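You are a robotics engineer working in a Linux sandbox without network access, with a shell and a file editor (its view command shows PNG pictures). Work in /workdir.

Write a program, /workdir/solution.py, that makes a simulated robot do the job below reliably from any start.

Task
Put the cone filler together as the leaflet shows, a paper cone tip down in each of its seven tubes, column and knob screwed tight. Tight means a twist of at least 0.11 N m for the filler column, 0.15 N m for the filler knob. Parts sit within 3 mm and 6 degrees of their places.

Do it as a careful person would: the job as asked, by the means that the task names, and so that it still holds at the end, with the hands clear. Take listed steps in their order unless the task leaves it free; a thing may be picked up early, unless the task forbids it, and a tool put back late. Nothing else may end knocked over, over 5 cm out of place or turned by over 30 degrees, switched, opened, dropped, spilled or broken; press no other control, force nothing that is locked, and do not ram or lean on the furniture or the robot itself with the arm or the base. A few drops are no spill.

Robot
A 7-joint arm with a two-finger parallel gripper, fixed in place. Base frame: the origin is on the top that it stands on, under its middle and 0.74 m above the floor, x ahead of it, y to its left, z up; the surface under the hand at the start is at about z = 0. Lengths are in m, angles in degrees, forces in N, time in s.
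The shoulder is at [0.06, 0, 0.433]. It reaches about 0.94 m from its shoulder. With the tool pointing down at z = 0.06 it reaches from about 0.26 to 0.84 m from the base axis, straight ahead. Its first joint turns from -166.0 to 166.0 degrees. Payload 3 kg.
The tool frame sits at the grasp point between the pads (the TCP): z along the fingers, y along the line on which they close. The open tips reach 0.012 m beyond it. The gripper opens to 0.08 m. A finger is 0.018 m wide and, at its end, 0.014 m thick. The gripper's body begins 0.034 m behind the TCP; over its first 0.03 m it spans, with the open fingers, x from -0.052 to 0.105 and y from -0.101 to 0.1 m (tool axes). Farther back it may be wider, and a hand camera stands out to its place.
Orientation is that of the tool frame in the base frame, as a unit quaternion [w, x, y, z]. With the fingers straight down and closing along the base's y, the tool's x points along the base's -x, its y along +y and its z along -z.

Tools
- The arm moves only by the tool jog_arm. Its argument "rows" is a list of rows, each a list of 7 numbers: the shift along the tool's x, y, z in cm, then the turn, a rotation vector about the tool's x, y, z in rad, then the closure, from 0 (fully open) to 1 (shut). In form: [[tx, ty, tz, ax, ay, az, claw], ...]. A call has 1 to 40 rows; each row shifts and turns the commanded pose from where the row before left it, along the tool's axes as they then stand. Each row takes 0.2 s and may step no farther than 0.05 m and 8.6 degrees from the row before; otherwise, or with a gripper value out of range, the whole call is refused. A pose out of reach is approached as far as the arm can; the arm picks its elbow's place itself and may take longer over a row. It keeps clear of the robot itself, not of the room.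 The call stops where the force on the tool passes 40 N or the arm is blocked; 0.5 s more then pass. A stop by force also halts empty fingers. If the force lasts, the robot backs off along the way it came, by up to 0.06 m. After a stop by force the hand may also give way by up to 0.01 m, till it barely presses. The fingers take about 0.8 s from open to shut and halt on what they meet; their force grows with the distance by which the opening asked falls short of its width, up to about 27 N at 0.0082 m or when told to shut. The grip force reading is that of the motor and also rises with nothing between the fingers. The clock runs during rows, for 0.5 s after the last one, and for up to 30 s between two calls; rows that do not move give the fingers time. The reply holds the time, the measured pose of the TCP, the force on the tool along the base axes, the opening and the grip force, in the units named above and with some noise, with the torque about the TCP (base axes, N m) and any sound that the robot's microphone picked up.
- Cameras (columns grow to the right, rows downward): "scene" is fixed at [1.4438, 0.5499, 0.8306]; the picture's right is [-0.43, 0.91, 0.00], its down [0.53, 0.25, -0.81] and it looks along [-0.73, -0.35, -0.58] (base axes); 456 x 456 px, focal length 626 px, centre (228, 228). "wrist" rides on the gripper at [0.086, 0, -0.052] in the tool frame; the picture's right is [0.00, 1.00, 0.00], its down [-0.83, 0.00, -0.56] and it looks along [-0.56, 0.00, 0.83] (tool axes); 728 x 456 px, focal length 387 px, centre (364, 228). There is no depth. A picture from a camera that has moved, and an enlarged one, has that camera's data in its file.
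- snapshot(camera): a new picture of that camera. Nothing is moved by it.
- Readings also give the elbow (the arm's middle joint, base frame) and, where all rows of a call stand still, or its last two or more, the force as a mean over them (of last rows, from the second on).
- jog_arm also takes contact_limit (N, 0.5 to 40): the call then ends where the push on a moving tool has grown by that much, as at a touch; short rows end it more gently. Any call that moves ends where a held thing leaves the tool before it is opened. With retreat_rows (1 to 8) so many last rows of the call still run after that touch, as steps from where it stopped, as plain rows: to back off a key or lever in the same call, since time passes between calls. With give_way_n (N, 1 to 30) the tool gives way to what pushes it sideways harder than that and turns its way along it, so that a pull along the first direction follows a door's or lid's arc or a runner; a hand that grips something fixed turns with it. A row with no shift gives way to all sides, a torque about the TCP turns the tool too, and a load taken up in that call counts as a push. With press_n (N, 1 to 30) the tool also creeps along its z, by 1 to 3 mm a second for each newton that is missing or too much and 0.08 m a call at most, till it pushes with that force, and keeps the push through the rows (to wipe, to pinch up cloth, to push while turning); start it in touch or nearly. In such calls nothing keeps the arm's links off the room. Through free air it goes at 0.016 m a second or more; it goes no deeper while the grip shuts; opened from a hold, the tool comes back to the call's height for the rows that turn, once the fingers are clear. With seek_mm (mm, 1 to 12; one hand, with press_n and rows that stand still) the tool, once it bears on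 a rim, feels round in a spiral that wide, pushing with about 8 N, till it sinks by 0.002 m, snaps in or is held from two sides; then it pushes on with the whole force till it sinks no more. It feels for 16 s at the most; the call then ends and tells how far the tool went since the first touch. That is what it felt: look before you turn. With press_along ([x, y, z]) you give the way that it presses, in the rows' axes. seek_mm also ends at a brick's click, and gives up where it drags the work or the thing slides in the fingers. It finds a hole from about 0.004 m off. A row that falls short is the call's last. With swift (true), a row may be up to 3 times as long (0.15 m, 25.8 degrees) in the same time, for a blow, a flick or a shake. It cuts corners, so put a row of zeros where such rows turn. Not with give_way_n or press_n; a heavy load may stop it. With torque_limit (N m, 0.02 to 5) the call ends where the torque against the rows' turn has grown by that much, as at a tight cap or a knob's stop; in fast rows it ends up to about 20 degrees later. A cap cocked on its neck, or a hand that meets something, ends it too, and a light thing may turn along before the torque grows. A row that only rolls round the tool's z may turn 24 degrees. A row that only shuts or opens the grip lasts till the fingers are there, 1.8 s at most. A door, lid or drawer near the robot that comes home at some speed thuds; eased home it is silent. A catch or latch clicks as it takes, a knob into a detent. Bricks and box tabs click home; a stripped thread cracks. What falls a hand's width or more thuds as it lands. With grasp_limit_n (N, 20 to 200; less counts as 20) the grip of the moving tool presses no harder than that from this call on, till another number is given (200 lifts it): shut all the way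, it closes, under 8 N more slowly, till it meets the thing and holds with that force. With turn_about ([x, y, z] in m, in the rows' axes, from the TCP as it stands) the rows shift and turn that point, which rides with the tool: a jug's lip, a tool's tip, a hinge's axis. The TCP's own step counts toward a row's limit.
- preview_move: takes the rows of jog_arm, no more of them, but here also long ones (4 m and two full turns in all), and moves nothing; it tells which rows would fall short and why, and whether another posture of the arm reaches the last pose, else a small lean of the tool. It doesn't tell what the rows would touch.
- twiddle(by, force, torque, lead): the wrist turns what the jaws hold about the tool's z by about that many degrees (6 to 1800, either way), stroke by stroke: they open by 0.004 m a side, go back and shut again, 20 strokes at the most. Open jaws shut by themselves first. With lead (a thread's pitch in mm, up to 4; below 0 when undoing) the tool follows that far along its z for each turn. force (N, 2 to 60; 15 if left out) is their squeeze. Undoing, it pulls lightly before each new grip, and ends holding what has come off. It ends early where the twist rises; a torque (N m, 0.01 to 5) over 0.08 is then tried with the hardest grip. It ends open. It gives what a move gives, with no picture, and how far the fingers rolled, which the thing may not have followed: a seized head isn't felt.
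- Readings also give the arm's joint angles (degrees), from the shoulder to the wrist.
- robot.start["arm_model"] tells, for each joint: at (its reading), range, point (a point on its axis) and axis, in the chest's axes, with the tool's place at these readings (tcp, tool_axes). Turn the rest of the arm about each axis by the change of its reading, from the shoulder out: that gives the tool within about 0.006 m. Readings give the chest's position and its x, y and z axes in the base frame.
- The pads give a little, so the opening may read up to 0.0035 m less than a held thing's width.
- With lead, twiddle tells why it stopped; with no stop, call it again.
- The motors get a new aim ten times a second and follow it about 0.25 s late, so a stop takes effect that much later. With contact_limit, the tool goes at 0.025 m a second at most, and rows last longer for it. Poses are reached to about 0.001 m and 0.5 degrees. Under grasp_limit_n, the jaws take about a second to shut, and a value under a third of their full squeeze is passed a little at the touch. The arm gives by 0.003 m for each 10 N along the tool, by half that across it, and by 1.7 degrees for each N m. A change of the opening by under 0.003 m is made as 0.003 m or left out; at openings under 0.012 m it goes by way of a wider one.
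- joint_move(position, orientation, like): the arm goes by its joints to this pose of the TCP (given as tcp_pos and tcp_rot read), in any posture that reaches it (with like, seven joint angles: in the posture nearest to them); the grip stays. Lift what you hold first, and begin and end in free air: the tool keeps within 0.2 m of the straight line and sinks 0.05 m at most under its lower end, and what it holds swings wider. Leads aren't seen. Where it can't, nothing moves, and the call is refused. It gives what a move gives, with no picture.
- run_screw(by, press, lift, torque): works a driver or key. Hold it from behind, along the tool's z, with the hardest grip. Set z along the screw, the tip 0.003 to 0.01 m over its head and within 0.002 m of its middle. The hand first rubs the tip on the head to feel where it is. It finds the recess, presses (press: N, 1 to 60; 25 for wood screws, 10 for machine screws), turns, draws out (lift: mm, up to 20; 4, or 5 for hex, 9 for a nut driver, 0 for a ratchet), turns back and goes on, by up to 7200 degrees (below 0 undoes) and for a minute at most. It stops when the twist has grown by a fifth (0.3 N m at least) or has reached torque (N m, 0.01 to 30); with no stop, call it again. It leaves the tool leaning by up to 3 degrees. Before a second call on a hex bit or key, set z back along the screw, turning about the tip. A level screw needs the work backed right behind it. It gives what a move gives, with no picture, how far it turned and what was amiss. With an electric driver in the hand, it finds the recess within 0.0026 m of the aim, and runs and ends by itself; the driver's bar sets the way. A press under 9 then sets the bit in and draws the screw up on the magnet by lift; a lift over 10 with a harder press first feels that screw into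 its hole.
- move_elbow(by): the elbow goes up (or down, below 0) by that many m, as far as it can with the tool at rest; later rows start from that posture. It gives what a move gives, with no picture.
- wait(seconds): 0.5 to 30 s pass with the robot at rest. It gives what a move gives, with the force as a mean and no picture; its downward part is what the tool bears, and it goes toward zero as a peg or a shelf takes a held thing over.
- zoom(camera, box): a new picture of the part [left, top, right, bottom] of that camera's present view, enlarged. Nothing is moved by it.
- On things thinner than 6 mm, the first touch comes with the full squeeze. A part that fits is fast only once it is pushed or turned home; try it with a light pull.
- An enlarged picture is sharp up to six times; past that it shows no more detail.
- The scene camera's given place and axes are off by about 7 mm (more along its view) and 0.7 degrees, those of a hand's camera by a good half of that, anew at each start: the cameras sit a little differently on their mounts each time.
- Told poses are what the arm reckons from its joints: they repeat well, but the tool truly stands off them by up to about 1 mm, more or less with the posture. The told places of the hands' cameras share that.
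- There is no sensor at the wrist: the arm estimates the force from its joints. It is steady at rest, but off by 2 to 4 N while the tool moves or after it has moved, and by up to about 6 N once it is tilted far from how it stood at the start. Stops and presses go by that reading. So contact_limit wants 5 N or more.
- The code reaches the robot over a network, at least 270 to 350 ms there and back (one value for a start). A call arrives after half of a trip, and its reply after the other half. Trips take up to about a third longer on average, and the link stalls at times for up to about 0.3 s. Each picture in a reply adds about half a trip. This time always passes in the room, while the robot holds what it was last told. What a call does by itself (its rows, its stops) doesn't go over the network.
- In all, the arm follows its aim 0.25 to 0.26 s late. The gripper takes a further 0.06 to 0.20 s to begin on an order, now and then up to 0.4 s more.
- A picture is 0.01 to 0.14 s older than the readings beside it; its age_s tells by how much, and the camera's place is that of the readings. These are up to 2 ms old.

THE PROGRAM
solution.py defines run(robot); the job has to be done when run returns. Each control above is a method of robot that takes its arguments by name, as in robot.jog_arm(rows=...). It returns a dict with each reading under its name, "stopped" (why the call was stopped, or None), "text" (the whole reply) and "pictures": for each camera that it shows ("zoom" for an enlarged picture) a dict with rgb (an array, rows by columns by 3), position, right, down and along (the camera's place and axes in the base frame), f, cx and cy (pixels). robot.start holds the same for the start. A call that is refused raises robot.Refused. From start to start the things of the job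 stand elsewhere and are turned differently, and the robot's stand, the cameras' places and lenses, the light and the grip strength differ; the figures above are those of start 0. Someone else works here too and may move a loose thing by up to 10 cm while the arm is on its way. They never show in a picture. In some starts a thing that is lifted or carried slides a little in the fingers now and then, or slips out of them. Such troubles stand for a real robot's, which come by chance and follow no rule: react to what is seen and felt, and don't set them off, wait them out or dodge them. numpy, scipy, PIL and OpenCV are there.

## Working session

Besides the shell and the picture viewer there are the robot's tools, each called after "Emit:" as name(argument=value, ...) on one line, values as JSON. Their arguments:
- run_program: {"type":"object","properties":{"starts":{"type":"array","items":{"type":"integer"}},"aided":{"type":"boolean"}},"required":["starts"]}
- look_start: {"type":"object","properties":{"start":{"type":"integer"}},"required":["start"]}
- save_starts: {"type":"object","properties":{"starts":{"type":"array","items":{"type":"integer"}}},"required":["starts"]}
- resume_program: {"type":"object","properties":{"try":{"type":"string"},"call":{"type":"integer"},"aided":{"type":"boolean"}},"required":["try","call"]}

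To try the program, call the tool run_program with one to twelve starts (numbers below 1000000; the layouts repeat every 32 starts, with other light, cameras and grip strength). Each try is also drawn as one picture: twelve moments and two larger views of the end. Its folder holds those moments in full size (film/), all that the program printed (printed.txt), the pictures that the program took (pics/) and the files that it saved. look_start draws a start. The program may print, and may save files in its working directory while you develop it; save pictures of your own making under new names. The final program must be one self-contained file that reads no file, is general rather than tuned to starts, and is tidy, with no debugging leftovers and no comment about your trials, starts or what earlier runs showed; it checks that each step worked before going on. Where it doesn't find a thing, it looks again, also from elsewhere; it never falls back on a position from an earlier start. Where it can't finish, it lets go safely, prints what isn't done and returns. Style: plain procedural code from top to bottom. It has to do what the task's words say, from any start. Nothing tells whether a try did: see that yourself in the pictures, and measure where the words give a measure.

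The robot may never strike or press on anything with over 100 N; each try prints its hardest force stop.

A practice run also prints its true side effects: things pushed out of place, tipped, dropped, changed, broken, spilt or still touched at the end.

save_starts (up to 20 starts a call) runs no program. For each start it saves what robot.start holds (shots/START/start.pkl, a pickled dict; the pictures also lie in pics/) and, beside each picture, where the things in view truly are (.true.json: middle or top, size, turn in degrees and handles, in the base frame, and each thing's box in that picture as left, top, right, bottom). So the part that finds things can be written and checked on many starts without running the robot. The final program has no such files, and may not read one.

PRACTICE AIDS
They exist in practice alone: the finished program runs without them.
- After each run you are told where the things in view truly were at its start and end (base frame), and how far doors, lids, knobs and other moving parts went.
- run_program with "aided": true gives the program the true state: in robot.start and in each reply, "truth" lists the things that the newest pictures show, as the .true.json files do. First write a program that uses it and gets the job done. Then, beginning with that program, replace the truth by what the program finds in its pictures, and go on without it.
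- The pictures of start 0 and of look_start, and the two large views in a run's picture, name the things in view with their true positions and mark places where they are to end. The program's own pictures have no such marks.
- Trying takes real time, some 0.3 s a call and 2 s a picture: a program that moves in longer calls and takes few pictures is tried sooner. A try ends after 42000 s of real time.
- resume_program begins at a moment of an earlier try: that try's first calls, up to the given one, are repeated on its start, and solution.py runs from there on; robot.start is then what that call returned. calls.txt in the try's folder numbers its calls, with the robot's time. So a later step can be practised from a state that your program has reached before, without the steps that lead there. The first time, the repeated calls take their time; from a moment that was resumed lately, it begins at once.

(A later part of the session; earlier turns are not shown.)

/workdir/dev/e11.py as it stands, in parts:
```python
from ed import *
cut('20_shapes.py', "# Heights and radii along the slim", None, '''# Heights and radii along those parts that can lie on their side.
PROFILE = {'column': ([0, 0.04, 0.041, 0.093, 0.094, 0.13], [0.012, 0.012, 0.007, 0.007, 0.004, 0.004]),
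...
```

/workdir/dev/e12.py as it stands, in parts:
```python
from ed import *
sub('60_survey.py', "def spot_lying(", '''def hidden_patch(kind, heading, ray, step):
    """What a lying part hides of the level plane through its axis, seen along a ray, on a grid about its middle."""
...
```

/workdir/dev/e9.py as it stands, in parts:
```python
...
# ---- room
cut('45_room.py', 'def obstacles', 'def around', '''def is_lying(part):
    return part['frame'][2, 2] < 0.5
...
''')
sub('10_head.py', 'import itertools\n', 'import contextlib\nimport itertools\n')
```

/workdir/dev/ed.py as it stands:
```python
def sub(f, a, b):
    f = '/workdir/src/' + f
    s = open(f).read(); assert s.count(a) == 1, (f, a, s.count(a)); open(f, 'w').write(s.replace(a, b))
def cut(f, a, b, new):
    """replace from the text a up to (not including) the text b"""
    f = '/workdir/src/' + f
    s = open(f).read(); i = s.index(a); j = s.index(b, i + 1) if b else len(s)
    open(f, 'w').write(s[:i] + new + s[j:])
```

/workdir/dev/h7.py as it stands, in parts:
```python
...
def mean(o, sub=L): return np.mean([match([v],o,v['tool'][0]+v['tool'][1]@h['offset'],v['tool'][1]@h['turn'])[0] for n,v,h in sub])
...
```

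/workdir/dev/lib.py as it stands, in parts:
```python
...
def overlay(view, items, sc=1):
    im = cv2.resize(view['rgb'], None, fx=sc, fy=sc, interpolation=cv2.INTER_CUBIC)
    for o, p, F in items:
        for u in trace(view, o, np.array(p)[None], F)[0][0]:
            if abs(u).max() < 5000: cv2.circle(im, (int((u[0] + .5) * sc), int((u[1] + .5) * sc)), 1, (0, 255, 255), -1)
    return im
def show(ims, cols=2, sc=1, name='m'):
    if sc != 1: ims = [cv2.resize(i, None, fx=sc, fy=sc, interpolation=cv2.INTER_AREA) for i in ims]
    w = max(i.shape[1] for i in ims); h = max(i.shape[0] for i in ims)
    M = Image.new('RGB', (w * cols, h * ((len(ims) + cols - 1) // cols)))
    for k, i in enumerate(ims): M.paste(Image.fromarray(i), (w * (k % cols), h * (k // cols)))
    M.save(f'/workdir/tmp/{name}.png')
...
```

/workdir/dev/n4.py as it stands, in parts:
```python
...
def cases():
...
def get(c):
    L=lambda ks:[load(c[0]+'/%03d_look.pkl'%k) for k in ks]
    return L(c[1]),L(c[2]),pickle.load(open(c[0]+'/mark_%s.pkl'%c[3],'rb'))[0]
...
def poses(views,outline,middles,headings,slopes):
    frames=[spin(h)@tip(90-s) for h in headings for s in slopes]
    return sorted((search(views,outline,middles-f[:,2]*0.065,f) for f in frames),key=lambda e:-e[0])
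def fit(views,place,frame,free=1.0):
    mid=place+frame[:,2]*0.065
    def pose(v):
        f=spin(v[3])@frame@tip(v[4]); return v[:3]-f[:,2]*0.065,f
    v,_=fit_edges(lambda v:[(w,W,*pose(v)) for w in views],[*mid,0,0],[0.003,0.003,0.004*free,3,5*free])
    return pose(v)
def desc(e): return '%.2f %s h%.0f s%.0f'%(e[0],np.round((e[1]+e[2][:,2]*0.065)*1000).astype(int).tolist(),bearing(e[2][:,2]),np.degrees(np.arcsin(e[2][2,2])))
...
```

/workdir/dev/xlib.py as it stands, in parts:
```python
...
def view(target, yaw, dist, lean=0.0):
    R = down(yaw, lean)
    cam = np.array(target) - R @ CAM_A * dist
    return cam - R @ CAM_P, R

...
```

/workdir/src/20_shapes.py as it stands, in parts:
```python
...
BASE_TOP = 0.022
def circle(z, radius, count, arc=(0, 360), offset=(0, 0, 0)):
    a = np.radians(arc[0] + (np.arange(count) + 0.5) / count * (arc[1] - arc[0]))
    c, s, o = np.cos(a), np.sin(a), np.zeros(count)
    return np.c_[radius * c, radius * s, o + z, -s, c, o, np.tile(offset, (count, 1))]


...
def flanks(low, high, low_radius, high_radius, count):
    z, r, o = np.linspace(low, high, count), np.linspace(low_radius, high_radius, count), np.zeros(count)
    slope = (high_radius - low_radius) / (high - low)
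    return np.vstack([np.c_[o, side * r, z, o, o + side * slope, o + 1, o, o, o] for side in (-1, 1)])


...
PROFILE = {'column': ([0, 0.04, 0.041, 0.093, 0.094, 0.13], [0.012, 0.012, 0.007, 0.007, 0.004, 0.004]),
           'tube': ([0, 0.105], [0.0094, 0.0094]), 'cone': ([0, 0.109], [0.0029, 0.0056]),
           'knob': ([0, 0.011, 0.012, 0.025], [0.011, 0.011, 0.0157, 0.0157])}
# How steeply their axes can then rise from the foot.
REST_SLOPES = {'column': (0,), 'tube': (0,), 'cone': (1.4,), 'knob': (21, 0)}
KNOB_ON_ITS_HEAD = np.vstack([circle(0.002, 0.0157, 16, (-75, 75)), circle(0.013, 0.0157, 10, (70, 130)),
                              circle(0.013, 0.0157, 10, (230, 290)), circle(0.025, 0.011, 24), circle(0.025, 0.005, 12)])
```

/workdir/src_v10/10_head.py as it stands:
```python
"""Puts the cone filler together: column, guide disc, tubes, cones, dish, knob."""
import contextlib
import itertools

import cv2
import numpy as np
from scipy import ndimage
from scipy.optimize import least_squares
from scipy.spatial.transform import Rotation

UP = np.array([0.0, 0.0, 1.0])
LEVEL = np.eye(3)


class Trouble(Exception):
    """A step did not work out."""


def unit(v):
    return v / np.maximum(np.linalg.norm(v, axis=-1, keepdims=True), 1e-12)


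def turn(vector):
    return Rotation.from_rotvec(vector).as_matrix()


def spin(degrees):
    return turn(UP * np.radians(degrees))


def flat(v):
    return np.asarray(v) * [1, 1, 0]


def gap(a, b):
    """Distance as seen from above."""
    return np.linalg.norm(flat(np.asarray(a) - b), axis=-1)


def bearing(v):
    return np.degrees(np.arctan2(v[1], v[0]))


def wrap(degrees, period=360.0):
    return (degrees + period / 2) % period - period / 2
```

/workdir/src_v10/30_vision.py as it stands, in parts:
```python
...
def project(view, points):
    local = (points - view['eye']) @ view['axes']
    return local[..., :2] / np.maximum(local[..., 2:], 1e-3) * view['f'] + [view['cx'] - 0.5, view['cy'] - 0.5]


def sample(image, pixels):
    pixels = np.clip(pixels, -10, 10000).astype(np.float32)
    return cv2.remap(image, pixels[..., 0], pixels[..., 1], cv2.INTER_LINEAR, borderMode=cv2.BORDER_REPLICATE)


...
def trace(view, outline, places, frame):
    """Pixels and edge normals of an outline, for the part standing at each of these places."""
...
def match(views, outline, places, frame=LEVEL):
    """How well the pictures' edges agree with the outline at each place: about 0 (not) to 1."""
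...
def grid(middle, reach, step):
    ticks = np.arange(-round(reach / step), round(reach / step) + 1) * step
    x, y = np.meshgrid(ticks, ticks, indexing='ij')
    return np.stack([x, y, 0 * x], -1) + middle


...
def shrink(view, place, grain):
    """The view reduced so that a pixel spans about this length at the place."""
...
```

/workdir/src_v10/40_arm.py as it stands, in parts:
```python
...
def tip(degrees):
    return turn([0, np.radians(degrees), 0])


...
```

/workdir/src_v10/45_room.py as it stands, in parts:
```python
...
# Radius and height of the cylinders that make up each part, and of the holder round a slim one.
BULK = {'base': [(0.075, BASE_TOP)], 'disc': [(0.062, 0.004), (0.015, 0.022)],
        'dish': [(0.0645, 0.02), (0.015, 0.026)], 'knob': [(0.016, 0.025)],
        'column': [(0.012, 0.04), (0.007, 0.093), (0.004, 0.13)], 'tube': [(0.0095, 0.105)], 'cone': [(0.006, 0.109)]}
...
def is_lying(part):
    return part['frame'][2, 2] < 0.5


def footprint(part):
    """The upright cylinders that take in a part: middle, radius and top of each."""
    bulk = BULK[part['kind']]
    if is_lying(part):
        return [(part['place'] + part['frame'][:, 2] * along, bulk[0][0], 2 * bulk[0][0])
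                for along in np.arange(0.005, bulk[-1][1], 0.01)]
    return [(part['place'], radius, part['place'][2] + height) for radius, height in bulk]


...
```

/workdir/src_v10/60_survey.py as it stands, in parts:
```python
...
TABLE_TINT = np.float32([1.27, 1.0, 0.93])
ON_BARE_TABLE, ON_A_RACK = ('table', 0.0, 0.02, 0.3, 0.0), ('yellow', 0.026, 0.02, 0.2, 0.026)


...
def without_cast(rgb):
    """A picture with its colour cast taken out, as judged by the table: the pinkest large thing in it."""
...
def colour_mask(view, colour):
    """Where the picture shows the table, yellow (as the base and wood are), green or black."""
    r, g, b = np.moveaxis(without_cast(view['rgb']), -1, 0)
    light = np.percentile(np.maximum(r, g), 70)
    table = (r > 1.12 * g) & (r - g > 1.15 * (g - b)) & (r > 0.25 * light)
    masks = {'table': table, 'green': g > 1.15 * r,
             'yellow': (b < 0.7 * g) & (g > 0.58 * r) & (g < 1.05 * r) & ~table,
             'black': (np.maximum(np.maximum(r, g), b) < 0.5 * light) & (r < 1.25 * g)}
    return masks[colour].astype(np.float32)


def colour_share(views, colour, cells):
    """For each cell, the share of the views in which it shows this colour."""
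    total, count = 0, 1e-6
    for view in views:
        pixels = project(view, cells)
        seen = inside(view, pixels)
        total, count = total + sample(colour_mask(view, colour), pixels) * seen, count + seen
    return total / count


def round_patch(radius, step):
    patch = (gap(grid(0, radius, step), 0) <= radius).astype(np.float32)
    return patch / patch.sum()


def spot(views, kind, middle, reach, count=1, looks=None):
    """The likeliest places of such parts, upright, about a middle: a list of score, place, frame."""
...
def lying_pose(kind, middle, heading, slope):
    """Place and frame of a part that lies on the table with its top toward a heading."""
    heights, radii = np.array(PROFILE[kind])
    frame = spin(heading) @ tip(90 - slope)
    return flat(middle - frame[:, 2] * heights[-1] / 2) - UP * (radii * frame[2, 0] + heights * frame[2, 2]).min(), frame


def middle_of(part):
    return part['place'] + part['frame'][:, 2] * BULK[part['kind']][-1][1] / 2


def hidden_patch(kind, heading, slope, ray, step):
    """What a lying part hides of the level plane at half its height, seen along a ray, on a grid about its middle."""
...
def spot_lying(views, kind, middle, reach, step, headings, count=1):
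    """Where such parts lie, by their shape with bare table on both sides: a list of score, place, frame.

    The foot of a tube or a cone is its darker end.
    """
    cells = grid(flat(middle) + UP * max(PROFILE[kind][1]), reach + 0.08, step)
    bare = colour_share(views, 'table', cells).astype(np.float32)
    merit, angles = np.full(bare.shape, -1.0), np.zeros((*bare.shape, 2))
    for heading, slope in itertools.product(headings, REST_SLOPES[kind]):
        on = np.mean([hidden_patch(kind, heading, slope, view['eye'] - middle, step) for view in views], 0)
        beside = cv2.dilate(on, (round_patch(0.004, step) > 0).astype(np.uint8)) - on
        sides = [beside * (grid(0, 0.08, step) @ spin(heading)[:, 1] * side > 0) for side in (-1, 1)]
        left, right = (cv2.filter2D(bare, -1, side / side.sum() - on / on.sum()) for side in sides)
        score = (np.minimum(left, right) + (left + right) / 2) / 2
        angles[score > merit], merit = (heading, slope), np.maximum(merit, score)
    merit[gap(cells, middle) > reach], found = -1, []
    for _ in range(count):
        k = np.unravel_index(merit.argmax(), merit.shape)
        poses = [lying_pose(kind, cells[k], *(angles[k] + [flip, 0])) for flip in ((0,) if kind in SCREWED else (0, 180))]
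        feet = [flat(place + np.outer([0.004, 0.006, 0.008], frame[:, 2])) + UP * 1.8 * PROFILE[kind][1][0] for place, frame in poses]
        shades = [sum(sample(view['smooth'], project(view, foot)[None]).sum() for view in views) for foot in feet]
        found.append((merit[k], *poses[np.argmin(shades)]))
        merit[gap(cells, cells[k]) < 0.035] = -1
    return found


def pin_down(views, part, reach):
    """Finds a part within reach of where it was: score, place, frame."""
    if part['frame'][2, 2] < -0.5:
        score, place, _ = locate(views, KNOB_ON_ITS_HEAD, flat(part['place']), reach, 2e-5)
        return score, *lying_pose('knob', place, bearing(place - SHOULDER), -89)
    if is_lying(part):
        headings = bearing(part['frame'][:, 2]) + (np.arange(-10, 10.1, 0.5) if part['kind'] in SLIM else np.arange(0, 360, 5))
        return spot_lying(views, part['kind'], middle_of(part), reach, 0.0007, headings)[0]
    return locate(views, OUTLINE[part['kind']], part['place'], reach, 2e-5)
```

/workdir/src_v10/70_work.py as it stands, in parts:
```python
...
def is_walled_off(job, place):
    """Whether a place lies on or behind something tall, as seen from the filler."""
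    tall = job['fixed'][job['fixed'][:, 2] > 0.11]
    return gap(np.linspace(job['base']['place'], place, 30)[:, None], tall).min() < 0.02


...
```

View /workdir/tmp/m.png

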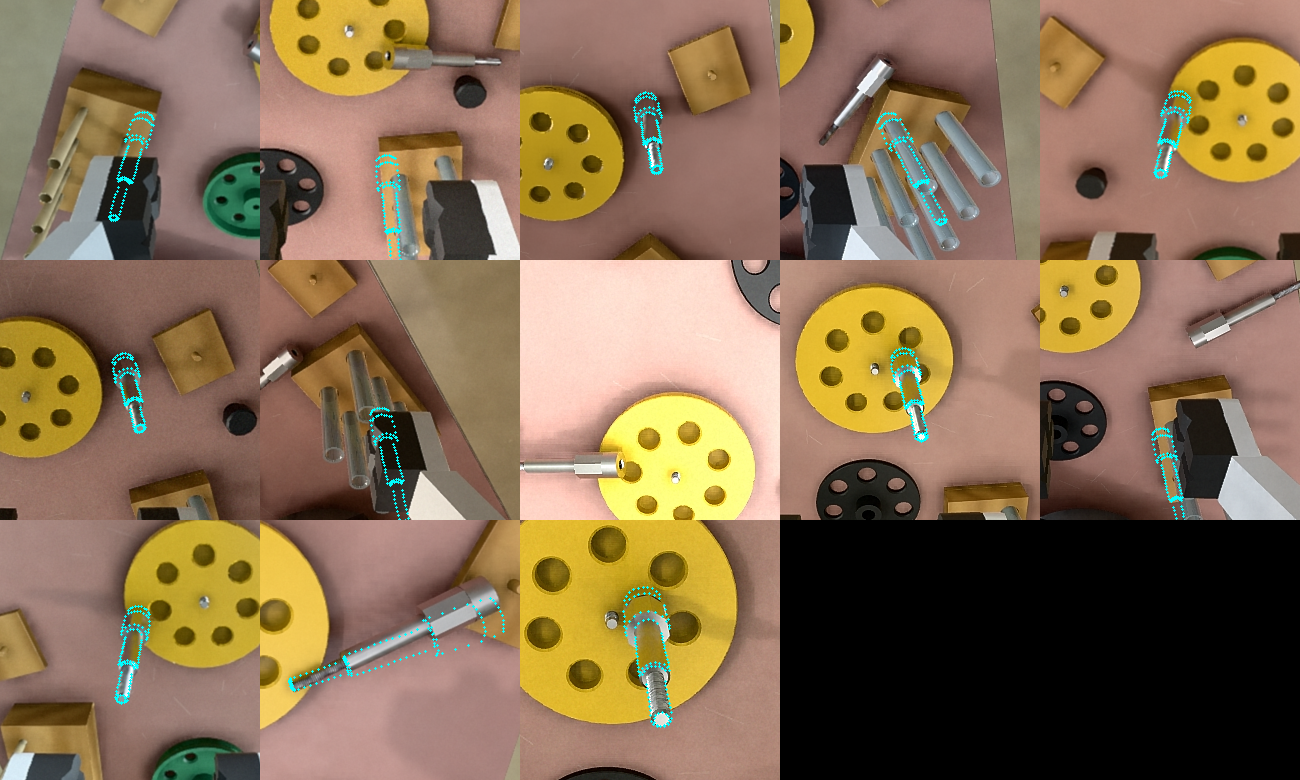

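```bash
cd /workdir/dev; cat > n6.py <<'EOF'
from n4 import *
def spot_l(views, kind, middle, reach, step, headings, floor):
    cells = grid(flat(middle) + UP * (floor+max(PROFILE[kind][1])), reach + 0.08, step)
    bare = np.minimum(sum(colour_share(views, c, cells) for c in ('table','yellow','green')),1).astype(np.float32)
    merit, angles = np.full(bare.shape, -1.0), np.zeros((*bare.shape, 2))
    for heading, slope in itertools.product(headings, REST_SLOPES[kind]):
        on = np.mean([hidden_patch(kind, heading, slope, view['eye'] - middle, step) for view in views], 0)
        beside = cv2.dilate(on, (round_patch(0.004, step) > 0).astype(np.uint8)) - on
        sides = [beside * (grid(0, 0.08, step) @ spin(heading)[:, 1] * side > 0) for side in (-1, 1)]
        left, right = (cv2.filter2D(bare, -1, side / side.sum() - on / on.sum()) for side in sides)
        score = (np.minimum(left, right) + (left + right) / 2) / 2
        angles[score > merit], merit = (heading, slope), np.maximum(merit, score)
    merit[gap(cells, middle) > reach]=-1
    k = np.unravel_index(merit.argmax(), merit.shape)
    p,f=lying_pose(kind, cells[k], *angles[k])
    return merit[k],p+UP*floor,f
def one(c):
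    far,close,job=get(c); base=job['base']['place']; t=time.time(); mid=job.get('dropped',flat(base))
    co=[shrink(v,mid,0.0015) for v in close]; fine=[shrink(v,mid,0.001) for v in close]
    ly=[spot_l(close,'column',mid,0.18,0.002,range(0,360,4),z) for z in (0,0.011,0.022)]
    fa=[spot_l(far,'column',mid,0.3,0.002,range(0,360,4),z) for z in (0,0.011,0.022)]
    t1=time.time()-t
    R=[]
    for e in ly:
        m=e[1]+e[2][:,2]*0.065
        ms=(m+np.outer(np.arange(-0.012,0.0121,0.001),e[2][:,2])[:,None,None]+np.outer(np.arange(-0.004,0.0041,0.001),e[2][:,1])[:,None]+np.outer(np.arange(-0.006,0.0061,0.002),UP)).reshape(-1,3)
        e=poses(fine,W,ms,bearing(e[2][:,2])+np.arange(-4,4.1,2),range(-15,16,3))[0]
        p,f=fit(close,*e[1:]); R.append((match(fine,W,p,f)[0],p,f))
    b=max(R,key=lambda e:e[0])
    im=overlay(close[0],[(W,b[1],b[2])]); u=project(close[0],b[1]+b[2][:,2]*0.065).astype(int).clip([130,130],[598,326]); im=im[u[1]-130:u[1]+130,u[0]-130:u[0]+130]
    return f'{c[0][-7:]}  t{t1:.0f} {time.time()-t-t1:.0f}\n  L '+' | '.join(desc(e) for e in ly[:3])+'\n  F '+' | '.join(desc(e) for e in fa)+'\n  R '+' | '.join(desc(e) for e in R),im
if __name__=='__main__':
    cv2.setNumThreads(1); ims=[]
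    with Pool(2) as p:
        for o,im in p.imap(one,[c for c in cases() if c[0][-2:] in '32 33 38 48 49 52 72 42 35 51'.split()]): print(o,flush=True); ims.append(im)
    show(ims,5)
EOF
export OMP_NUM_THREADS=1 OPENBLAS_NUM_THREADS=1; time python3 n6.py
```

```text
start32  t8 11
  L 0.22 [458, 93, 12] h-104 s0 | 0.47 [458, 89, 23] h-104 s0 | 0.61 [458, 87, 34] h-104 s0
  F 0.62 [456, 87, 12] h-100 s0 | 0.62 [456, 85, 23] h-100 s0 | 0.62 [458, 87, 34] h-100 s0
  R 0.24 [460, 83, 20] h-107 s11 | 0.32 [457, 85, 30] h-102 s-4 | 0.32 [457, 85, 30] h-102 s-4
start33  t8 12
  L 0.43 [-101, -573, 12] h92 s0 | 0.39 [173, -559, 23] h-20 s0 | 0.41 [169, -563, 34] h-20 s0
  F 0.56 [173, -559, 12] h-12 s0 | 0.55 [171, -559, 23] h-12 s0 | 0.53 [167, -557, 34] h-12 s0
  R 0.20 [-104, -572, 12] h95 s5 | 0.22 [167, -559, 25] h-14 s-17 | 0.18 [159, -557, 28] h-15 s-11
start35  t8 11
  L 0.16 [433, -132, 12] h172 s0 | 0.17 [521, -154, 23] h-20 s0 | 0.23 [299, -58, 34] h0 s0
  F 0.43 [431, 182, 12] h-176 s0 | 0.42 [439, 178, 23] h180 s0 | 0.38 [441, 174, 34] h180 s0
  R 0.12 [432, -135, 6] h173 s5 | 0.11 [520, -158, 25] h-18 s-12 | 0.10 [306, -64, 39] h5 s6
start38  t8 11
  L 0.65 [302, -207, 12] h132 s0 | 0.53 [308, -201, 23] h128 s0 | 0.36 [314, -195, 34] h124 s0
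  F 0.71 [302, -207, 12] h132 s0 | 0.57 [304, -205, 23] h132 s0 | 0.44 [304, -205, 34] h140 s0
  R 0.38 [301, -208, 7] h134 s-4 | 0.23 [312, -211, 25] h129 s14 | 0.20 [315, -208, 25] h124 s13
start42  t8 12
  L 0.28 [528, -108, 12] h12 s0 | 0.43 [506, -106, 23] h0 s0 | 0.36 [514, -100, 34] h0 s0
  F 0.48 [406, -112, 12] h0 s0 | 0.45 [412, -110, 23] h0 s0 | 0.37 [422, -108, 34] h0 s0
  R 0.14 [527, -113, 18] h15 s-18 | 0.08 [517, -107, 14] h3 s-17 | 0.08 [524, -104, 38] h-2 s7
start48  t8 11
  L 0.60 [325, -92, 12] h104 s0 | 0.57 [327, -88, 23] h104 s0 | 0.47 [331, -92, 34] h104 s0
  F 0.56 [325, -92, 12] h104 s0 | 0.54 [327, -90, 23] h104 s0 | 0.52 [329, -86, 34] h104 s0
  R 0.40 [324, -92, 9] h106 s-4 | 0.32 [325, -93, 16] h108 s-15 | 0.23 [330, -92, 27] h109 s-15
start49  t8 11
  L 0.27 [446, 503, 12] h-144 s0 | 0.48 [214, 483, 23] h156 s0 | 0.47 [214, 481, 34] h156 s0
  F 0.51 [212, 483, 12] h152 s0 | 0.50 [214, 481, 23] h152 s0 | 0.48 [214, 481, 34] h152 s0
  R 0.11 [458, 510, 10] h-145 s-10 | 0.28 [216, 481, 25] h153 s-11 | 0.28 [215, 481, 25] h153 s-11
start51  t8 11
  L 0.44 [288, 418, 12] h48 s0 | 0.41 [188, 280, 23] h-124 s0 | 0.36 [190, 270, 34] h-124 s0
  F 0.44 [308, 448, 12] h-124 s0 | 0.39 [304, 438, 23] h-124 s0 | 0.34 [392, 570, 34] h-64 s0
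  R 0.23 [284, 421, 14] h48 s5 | 0.21 [191, 288, 26] h-126 s-15 | 0.17 [196, 276, 41] h-127 s-15
start52  t8 11
  L 0.49 [463, 22, 12] h-32 s0 | 0.34 [435, 46, 23] h148 s0 | 0.34 [345, 22, 34] h100 s0
  F 0.47 [463, 24, 12] h-36 s0 | 0.44 [343, 452, 23] h-124 s0 | 0.41 [343, 446, 34] h-124 s0
  R 0.29 [462, 19, 3] h-34 s-2 | 0.13 [433, 41, 24] h146 s-17 | 0.20 [345, 9, 34] h105 s-20
start72  t8 11
  L 0.43 [214, -522, 12] h-148 s0 | 0.62 [206, -522, 23] h-148 s0 | 0.52 [198, -524, 34] h-148 s0
  F 0.60 [208, -522, 12] h-152 s0 | 0.61 [206, -522, 23] h-152 s0 | 0.58 [202, -522, 34] h-148 s0
  R 0.30 [202, -526, 19] h-148 s-1 | 0.36 [200, -525, 22] h-150 s2 | 0.36 [200, -526, 27] h-150 s3
real	1m36.132s
user	2m53.154s
sys	0m16.106s
```

View /workdir/tmp/m.png

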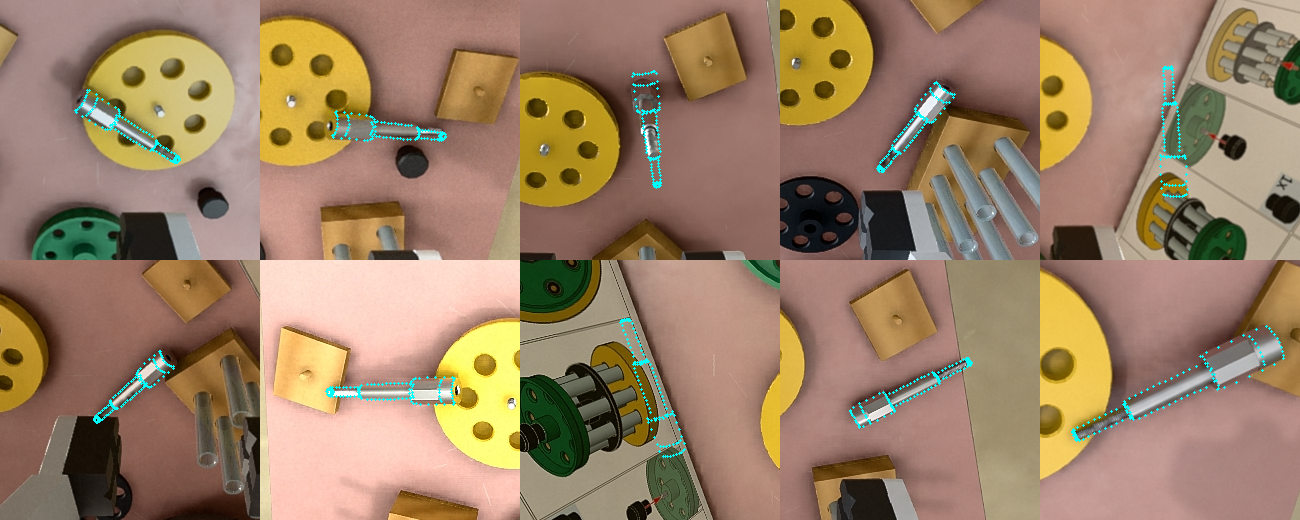

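```bash
cd /workdir/dev; cat > n7.py <<'EOF'
from n4 import *
from n6 import spot_l
def ring(scale,extra,n=14):
    z=np.linspace(0.004,0.126,n); r=np.interp(z,*PROFILE['column'])*scale+extra; o=0*z
    return np.vstack([np.c_[o,s*r,z,o,o,o+1,o,o,o] for s in (-1,1)])
def sil(views,places,frame,inner,outer):
    t=0
    for v in views:
        t=t+sample(v['bare'],trace(v,outer,places,frame)[0]).mean(1)-sample(v['bare'],trace(v,inner,places,frame)[0]).mean(1)
    return t/len(views)
ends=lambda zs:np.array([[0,y,z,0,0,1,0,0,0] for z,y in zs],float)
IN=np.vstack([ring(0.6,0),ring(0.2,0),ends([(0.002,0.005),(0.002,-0.005),(0.128,0),(0.128,0)])]); OUT=np.vstack([ring(1,0.001),ring(1,0.003),ends([(-0.005,0.005),(-0.005,-0.005),(0.134,0),(0.134,0)])])
def one(c):
    far,close,job=get(c); base=job['base']['place']; t=time.time(); mid=job.get('dropped',flat(base)); out=c[0][-7:]
    if c[0][-2:] in '35 44 42 51 53 19'.split():
        for n,looks in (('table',ON_BARE_TABLE),('rack',ON_A_RACK),('base',('yellow',BASE_TOP,0.012,0.3,BASE_TOP))):
            out+='\n  '+n+' '+' | '.join(desc(e)[:-7] for e in spot(far,'column',base,0.5,10,looks)[:4] if not is_walled_off(job,e[1]))
        return out
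    e=spot_l(far,'column',base,0.3,0.002,range(0,360,4),0); out+=' far '+desc(e)
    for v in close: v['bare']=cv2.GaussianBlur(np.minimum(sum(colour_mask(v,k) for k in ('table','yellow','green')),1),(0,0),1.0)
    m=flat(e[1]+e[2][:,2]*0.065)
    for vs in (close,close[:2],close[1:]):
        t=time.time(); best=(-1,); mm_=m+UP*0.022; h0=bearing(e[2][:,2]); s0=0
        for k in (1,0.3):
            ms=np.array([grid(mm_+UP*z*k,0.012*k,0.002*k) for z in np.arange(-0.014,0.0141,0.0035)]).reshape(-1,3)
            for h in h0+np.arange(-8,8.1,4)*k:
                for s in s0+np.arange(-18,19,6)*k:
                    f=spin(h)@tip(90-s); sc=sil(vs,ms-f[:,2]*0.065,f,IN,OUT)
                    if sc.max()>best[0]: best=(sc.max(),ms[sc.argmax()]-f[:,2]*0.065,f,h,s,ms[sc.argmax()])
            h0,s0,mm_=best[3:]
        out+='\n   '+desc(best)+' t%.0f'%(time.time()-t)
    return out
if __name__=='__main__':
    cv2.setNumThreads(1)
    with Pool(2) as p:
        for o in p.imap(one,cases()): print(o,flush=True)
EOF
export OMP_NUM_THREADS=1 OPENBLAS_NUM_THREADS=1; time python3 n7.py
```

```text
start32 far 0.61 [456, 87, 12] h-100 s0
   0.81 [457, 83, 32] h-103 s-8 t3
   0.79 [457, 83, 32] h-102 s-6 t2
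   0.82 [458, 84, 32] h-103 s-4 t2
start33 far 0.56 [171, -559, 12] h-12 s0
   0.83 [169, -559, 26] h-12 s-22 t3
   0.84 [169, -559, 26] h-12 s-22 t2
   0.85 [173, -558, 19] h-11 s-23 t2
start35
  table 0.38 [478, -135, 65] | 0.29 [465, 188, 65] | 0.29 [562, 181, 65] | 0.28 [305, -84, 65]
  rack 0.32 [475, -54, 91] | 0.31 [259, -116, 91] | 0.31 [298, -97, 91] | 0.30 [256, -62, 91]
  base 0.33 [294, -94, 87] | 0.32 [258, -118, 87] | 0.32 [475, -54, 87] | 0.30 [652, -151, 87]
start38 far 0.70 [303, -208, 12] h132 s0
   0.83 [300, -206, 9] h136 s-8 t3
   0.84 [300, -206, 9] h136 s-10 t2
   0.84 [300, -205, 10] h135 s-8 t2
start42
  table 0.33 [701, 140, 65] | 0.31 [677, 186, 65] | 0.30 [628, -123, 65] | 0.30 [741, 144, 65]
  rack 0.44 [532, 110, 91] | 0.34 [739, 144, 91] | 0.33 [700, 141, 91] | 0.33 [757, 192, 91]
  base 0.48 [532, 111, 87] | 0.36 [740, 144, 87] | 0.34 [778, 147, 87] | 0.34 [702, 141, 87]
start44
  table 0.46 [404, -219, 65] | 0.24 [381, 75, 65] | 0.23 [695, -226, 65] | 0.22 [512, 67, 65]
  rack 0.28 [625, -253, 91] | 0.27 [454, -147, 91] | 0.26 [665, -245, 91] | 0.26 [231, -167, 91]
  base 0.29 [626, -254, 87] | 0.27 [454, -147, 87] | 0.27 [194, -162, 87] | 0.26 [158, -157, 87]
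start48 far 0.58 [325, -93, 12] h104 s0
   0.77 [325, -90, 13] h109 s-10 t3
   0.77 [325, -91, 13] h109 s-10 t2
   0.79 [325, -91, 13] h108 s-10 t2
start49 far 0.51 [214, 482, 12] h152 s0
   0.81 [213, 482, 28] h153 s-12 t3
   0.81 [213, 482, 27] h153 s-12 t2
   0.82 [213, 482, 27] h152 s-14 t2
start51
  table 0.29 [283, 423, 65] | 0.28 [277, 62, 65] | 0.27 [249, 34, 65] | 0.25 [434, 394, 65]
  rack 0.57 [396, 252, 91] | 0.31 [298, 73, 91] | 0.28 [295, 432, 91] | 0.27 [276, 62, 91]
  base 0.61 [396, 252, 87] | 0.33 [297, 72, 87] | 0.29 [294, 435, 87] | 0.27 [271, 46, 87]
start52 far 0.47 [459, 26, 12] h-36 s0
   0.71 [465, 21, 10] h-36 s-8 t3
   0.73 [464, 21, 10] h-36 s-6 t2
   0.77 [462, 23, 9] h-36 s-16 t2
start53
  table 0.29 [616, 506, 65] | 0.27 [235, 228, 65] | 0.26 [592, 480, 65] | 0.25 [268, 250, 65]
  rack 0.40 [432, 283, 91] | 0.31 [239, 226, 91] | 0.26 [572, 458, 91]
  base 0.43 [432, 284, 87] | 0.33 [238, 227, 87] | 0.29 [244, 313, 87] | 0.27 [262, 270, 87]
start72 far 0.60 [208, -522, 12] h-152 s0
   0.81 [204, -524, 24] h-150 s2 t3
   0.81 [203, -523, 24] h-150 s2 t2
   0.83 [204, -524, 25] h-150 s2 t2
start19
  table 0.28 [283, 422, 65] | 0.28 [254, 383, 65] | 0.25 [275, 61, 65] | 0.24 [317, 455, 65]
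  rack 0.57 [391, 257, 91] | 0.29 [285, 419, 91] | 0.27 [409, 268, 91] | 0.25 [297, 72, 91]
  base 0.57 [391, 257, 87] | 0.30 [285, 419, 87] | 0.28 [296, 71, 87] | 0.27 [262, 26, 87]
real	1m1.785s
user	1m54.194s
sys	0m4.066s
```

```bash
cd /workdir/dev; cat > /tmp/p.py <<'EOF'
import sys; sys.path.insert(0, '/workdir/dev')
from ed import *
sub('10_head.py', "import least_squares\n", "import least_squares, minimize\n")
sub('20_shapes.py', "REST_SLOPES = {'column': (0,),", "REST_SLOPES = {'column': (-5,),")
sub('20_shapes.py', "circle(0.025, 0.005, 12)])\n", "circle(0.025, 0.005, 12)])\n\n")
sub('45_room.py', "BULK = {'base': [(0.075, BASE_TOP)],", "BULK = {'base': [(0.075, BASE_TOP), (0.004, 0.034)],")
sub('45_room.py', """        return [(part['place'] + part['frame'][:, 2] * along, bulk[0][0], 2 * bulk[0][0])
                for along in np.arange(0.005, bulk[-1][1], 0.01)]
""", """        spine = part['place'] + np.outer(np.arange(0.005, bulk[-1][1], 0.01), part['frame'][:, 2])
        return [(point, bulk[0][0], point[2] + bulk[0][0]) for point in spine]
""")
sub('60_survey.py', "ON_BARE_TABLE, ON_A_RACK = ('table', 0.0, 0.02, 0.3, 0.0), ('yellow', 0.026, 0.02, 0.2, 0.026)\n",
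"""# The same for what a part may have landed on: the bare table, the base, a rack.
LANDINGS = (('table', 0.0, 0.02, 0.3, 0.0), ('yellow', 0.022, 0.02, 0.2, 0.022), ('yellow', 0.026, 0.02, 0.2, 0.026))
""")
cut('60_survey.py', '''    """Where the picture shows the table, yellow''', "def colour_share", '''    """Where the picture shows the table, yellow (as the base and wood are), green, any of these, or black."""
    r, g, b = np.moveaxis(without_cast(view['rgb']), -1, 0)
    light = np.percentile(np.maximum(r, g), 70)
    table = (r > 1.12 * g) & (r - g > 1.15 * (g - b)) & (r > 0.25 * light)
    yellow, green = (b < 0.7 * g) & (g > 0.58 * r) & (g < 1.05 * r) & ~table, g > 1.15 * r
    masks = {'table': table, 'yellow': yellow, 'green': green, 'any': table | yellow | green,
             'black': (np.maximum(np.maximum(r, g), b) < 0.5 * light) & (r < 1.25 * g)}
    return masks[colour].astype(np.float32)


''')
sub('60_survey.py', """by their shape with bare table on both sides: a list of score, place, frame.

    The foot of a tube or a cone is its darker end.""", """by their shape with bare table on both sides: a list of score, place, frame.

    The steel column shows against any colour. The foot of a tube or a cone is its darker end.""")
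sub('60_survey.py', "    bare = colour_share(views, 'table', cells).astype(np.float32)\n    merit, angles", "    bare = colour_share(views, 'any' if kind == 'column' else 'table', cells).astype(np.float32)\n    merit, angles")
sub('60_survey.py', "def pin_down(views, part, reach):", '''def fit_lying_column(views, part):
    """Moves the lying column until there is colour round it and none on it: score, place, frame.

    It may rest on other things. Its height and slope take two views to tell.
    """
    def pose(scaled):
        v = scaled * spread
        frame = spin(v[3]) @ part['frame'] @ tip(v[4])
        return middle_of(part) + v[:3] - frame[:, 2] * length / 2, frame

    def shortfall(scaled):
        place, frame = pose(scaled)
        on, beside = (np.mean([sample(mask, trace(view, points, place[None], frame)[0]) for view, mask in zip(views, masks)])
                      for points in COLUMN_SILHOUETTE)
        return on - beside + 0.001 * scaled @ scaled

    length, stereo, scaled = BULK['column'][-1][1], len(views) > 1, np.zeros(5)
    spread = np.array([0.004, 0.004, 0.008 * stereo, 4, 8 * stereo])
    for blur in (0.004, 0.002, 0.001):
        masks = [cv2.GaussianBlur(colour_mask(view, 'any'), (0, 0), blur * view['f'] / np.linalg.norm(view['eye'] - part['place']))
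                 for view in views]
        fit = minimize(shortfall, scaled, method='Nelder-Mead', options={'initial_simplex': scaled + np.eye(6, 5)})
        scaled = fit.x
    return -fit.fun, *pose(scaled)


def pin_down(views, part, reach):''')
sub('60_survey.py', """    if part['frame'][2, 2] < -0.5:
""", """    if part['kind'] == 'column' and is_lying(part):
        return fit_lying_column(views, part)
    if part['frame'][2, 2] < -0.5:
""")
sub('20_shapes.py', "# How steeply their axes", """# Points on the lying column, and just beside it.
COLUMN_SILHOUETTE = [np.vstack([flanks(low, high, radius * share + rim, radius * share + rim, count)
                                for low, high, radius, count in ((0.002, 0.038, 0.012, 10), (0.044, 0.091, 0.007, 10), (0.096, 0.128, 0.004, 8), *ends)])
                     for share, rim, ends in ((0.5, 0, ()), (1, 0.002, ((-0.005, 0.134, 0, 2),)))]
# How steeply their axes""")
EOF
python3 /tmp/p.py; cat > n8.py <<'EOF'
from n4 import *
def one(c):
    far,close,job=get(c); base=job['base']['place']; t=time.time(); out=c[0][-7:]
    F=[e for e in spot_lying(far,'column',base,0.5,0.002,np.arange(0,360,4),5) if not is_walled_off(job,e[1])]
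    out+=' t%.0f'%(time.time()-t)
    for e in F[:3]:
        g={'kind':'column','place':e[1],'frame':e[2]}; t=time.time()
        R=[fit_lying_column(vs,g) for vs in (close[:2],close[1:])]
        out+='\n  '+desc(e)+' -> '+' | '.join(desc(r) for r in R)+' t%.1f'%(time.time()-t)
    return out
if __name__=='__main__':
    cv2.setNumThreads(1)
    with Pool(2) as p:
        for o in p.imap(one,cases()): print(o,flush=True)
EOF
export OMP_NUM_THREADS=1 OPENBLAS_NUM_THREADS=1; time python3 n8.py
```

```text
start32 t2
  0.61 [456, 87, 10] h-100 s-5 -> 0.79 [457, 84, 32] h-103 s-8 | 0.81 [458, 86, 32] h-102 s-5 t0.6
  0.45 [574, -147, 10] h-176 s-5 -> 0.63 [577, -144, 11] h-173 s-4 | 0.30 [575, -145, 10] h-176 s-2 t0.6
  0.44 [640, -137, 10] h12 s-5 -> 0.54 [628, -135, 11] h13 s4 | 0.35 [635, -135, 9] h7 s-4 t0.6
start33 t2
  0.57 [171, -559, 10] h-12 s-5 -> 0.84 [168, -559, 26] h-12 s-21 | 0.87 [170, -558, 24] h-11 s-23 t0.6
  0.45 [-123, -373, 10] h-80 s-5 -> 0.73 [-119, -376, 13] h-65 s31 | 0.66 [-122, -364, 11] h-82 s1 t0.6
  0.40 [-111, -473, 10] h-84 s-5 -> 0.68 [-110, -471, 11] h-78 s7 | 0.62 [-113, -472, 5] h-80 s4 t0.6
start35 t2
  0.46 [229, 180, 10] h0 s-5 -> 0.57 [250, 184, 1] h-12 s13 | 0.52 [246, 176, 12] h0 s-2 t0.6
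  0.45 [325, 180, 10] h-176 s-5 -> 0.65 [331, 185, 2] h-171 s7 | 0.65 [326, 183, 6] h-170 s6 t0.6
  0.44 [431, 182, 10] h-176 s-5 -> 0.55 [429, 183, 8] h-179 s-5 | 0.54 [432, 184, 6] h-179 s-4 t0.6
start38 t2
  0.70 [303, -208, 10] h132 s-5 -> 0.84 [301, -207, 9] h136 s-8 | 0.84 [301, -207, 10] h135 s-8 t0.5
  0.46 [291, 76, 10] h0 s-5 -> 0.33 [300, 73, 15] h6 s-13 | 0.43 [292, 78, 8] h-3 s-2 t0.6
  0.45 [491, 78, 10] h-176 s-5 -> 0.50 [484, 78, 7] h-175 s1 | 0.34 [470, 79, 6] h-178 s-2 t0.6
start42 t2
  0.47 [408, -112, 10] h0 s-5 -> 0.65 [423, -111, 8] h18 s30 | 0.58 [414, -111, 8] h-2 s-5 t0.6
  0.41 [454, -112, 10] h176 s-5 -> 0.69 [448, -111, 10] h179 s-12 | 0.69 [447, -111, 10] h176 s-5 t0.5
  0.40 [510, -114, 10] h0 s-5 -> 0.67 [508, -114, 9] h-1 s-2 | 0.62 [512, -115, 6] h-3 s-6 t0.5
start44 t2
  0.47 [593, 59, 10] h180 s-5 -> 0.48 [597, 54, 13] h179 s0 | 0.22 [602, 52, 15] h177 s-2 t0.6
  0.43 [71, -217, 10] h20 s-5 -> 0.13 [70, -211, 11] h24 s-6 | 0.17 [80, -209, 15] h16 s10 t0.5
  0.43 [105, -163, 10] h16 s-5 -> 0.16 [110, -149, -7] h19 s23 | 0.40 [108, -163, 16] h17 s40 t0.6
start48 t2
  0.57 [325, -93, 10] h104 s-5 -> 0.81 [326, -92, 13] h109 s-11 | 0.80 [326, -92, 14] h108 s-11 t0.5
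  0.49 [179, -187, 10] h40 s-5 -> 0.08 [191, -191, 17] h51 s7 | 0.17 [179, -180, -2] h48 s10 t0.6
  0.47 [435, 201, 10] h180 s-5 -> 0.26 [436, 196, 10] h-176 s1 | 0.01 [434, 201, 16] h-180 s-9 t0.7
start49 t2
  0.51 [214, 482, 10] h152 s-5 -> 0.81 [214, 482, 27] h153 s-12 | 0.82 [214, 482, 27] h153 s-13 t0.5
  0.42 [522, 332, 10] h-144 s-5 -> 0.71 [516, 328, 13] h-144 s-2 | 0.68 [525, 333, 10] h-147 s4 t0.6
  0.41 [488, 302, 10] h44 s-5 -> 0.63 [485, 302, 12] h40 s-4 | 0.63 [486, 300, 7] h42 s0 t0.6
start51 t2
  0.52 [241, -87, 10] h72 s-5 -> 0.22 [246, -92, 36] h70 s10 | 0.25 [239, -98, -12] h69 s11 t0.7
  0.44 [303, 443, 10] h-124 s-5 -> 0.59 [309, 451, 8] h-128 s-5 | 0.66 [294, 427, 11] h-119 s7 t0.6
  0.42 [217, -29, 10] h68 s-5 -> 0.08 [211, -23, 8] h71 s-4 | 0.11 [223, -29, 18] h70 s-1 t0.6
start52 t2
  0.48 [237, -104, 10] h64 s-5 -> 0.04 [238, -103, 10] h69 s-3 | 0.32 [244, -110, 7] h76 s-9 t0.6
  0.47 [461, 24, 10] h-36 s-5 -> 0.73 [462, 22, 11] h-35 s-5 | 0.75 [462, 23, 4] h-36 s-9 t0.5
  0.42 [331, 444, 10] h-120 s-5 -> 0.63 [321, 431, 4] h-102 s24 | 0.56 [330, 442, 6] h-117 s17 t0.6
start53 t2
  0.41 [560, 98, 10] h-140 s-5 -> 0.67 [559, 92, 0] h-136 s-10 | 0.61 [564, 103, 6] h-141 s-0 t0.6
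  0.40 [528, 68, 10] h44 s-5 -> 0.55 [530, 68, 4] h42 s-8 | 0.41 [530, 73, 8] h41 s-8 t0.6
  0.39 [606, 142, 10] h44 s-5 -> 0.65 [609, 135, -4] h40 s-10 | 0.64 [609, 143, 4] h45 s0 t0.6
start72 t2
  0.60 [208, -522, 10] h-152 s-5 -> 0.80 [205, -523, 24] h-150 s1 | 0.82 [204, -523, 25] h-150 s1 t0.6
  0.40 [-132, -368, 10] h-88 s-5 -> 0.37 [-134, -381, 2] h-66 s29 | 0.37 [-135, -379, 0] h-66 s30 t0.6
  0.38 [234, -302, 10] h-140 s-5 -> 0.09 [241, -304, 18] h-132 s20 | 0.09 [241, -304, 18] h-132 s20 t0.6
start19 t2
  0.49 [239, -91, 10] h72 s-5 -> 0.29 [245, -95, 23] h59 s16 | -0.00 [239, -91, 10] h72 s-5 t0.7
  0.45 [303, 443, 10] h-124 s-5 -> 0.69 [306, 445, 9] h-110 s31 | 0.65 [295, 430, 9] h-126 s-2 t0.7
  0.42 [215, -29, 10] h72 s-5 -> 0.06 [219, -28, 17] h66 s-20 | -0.00 [215, -29, 10] h72 s-5 t0.7
real	0m29.802s
user	0m54.171s
sys	0m0.569s
```

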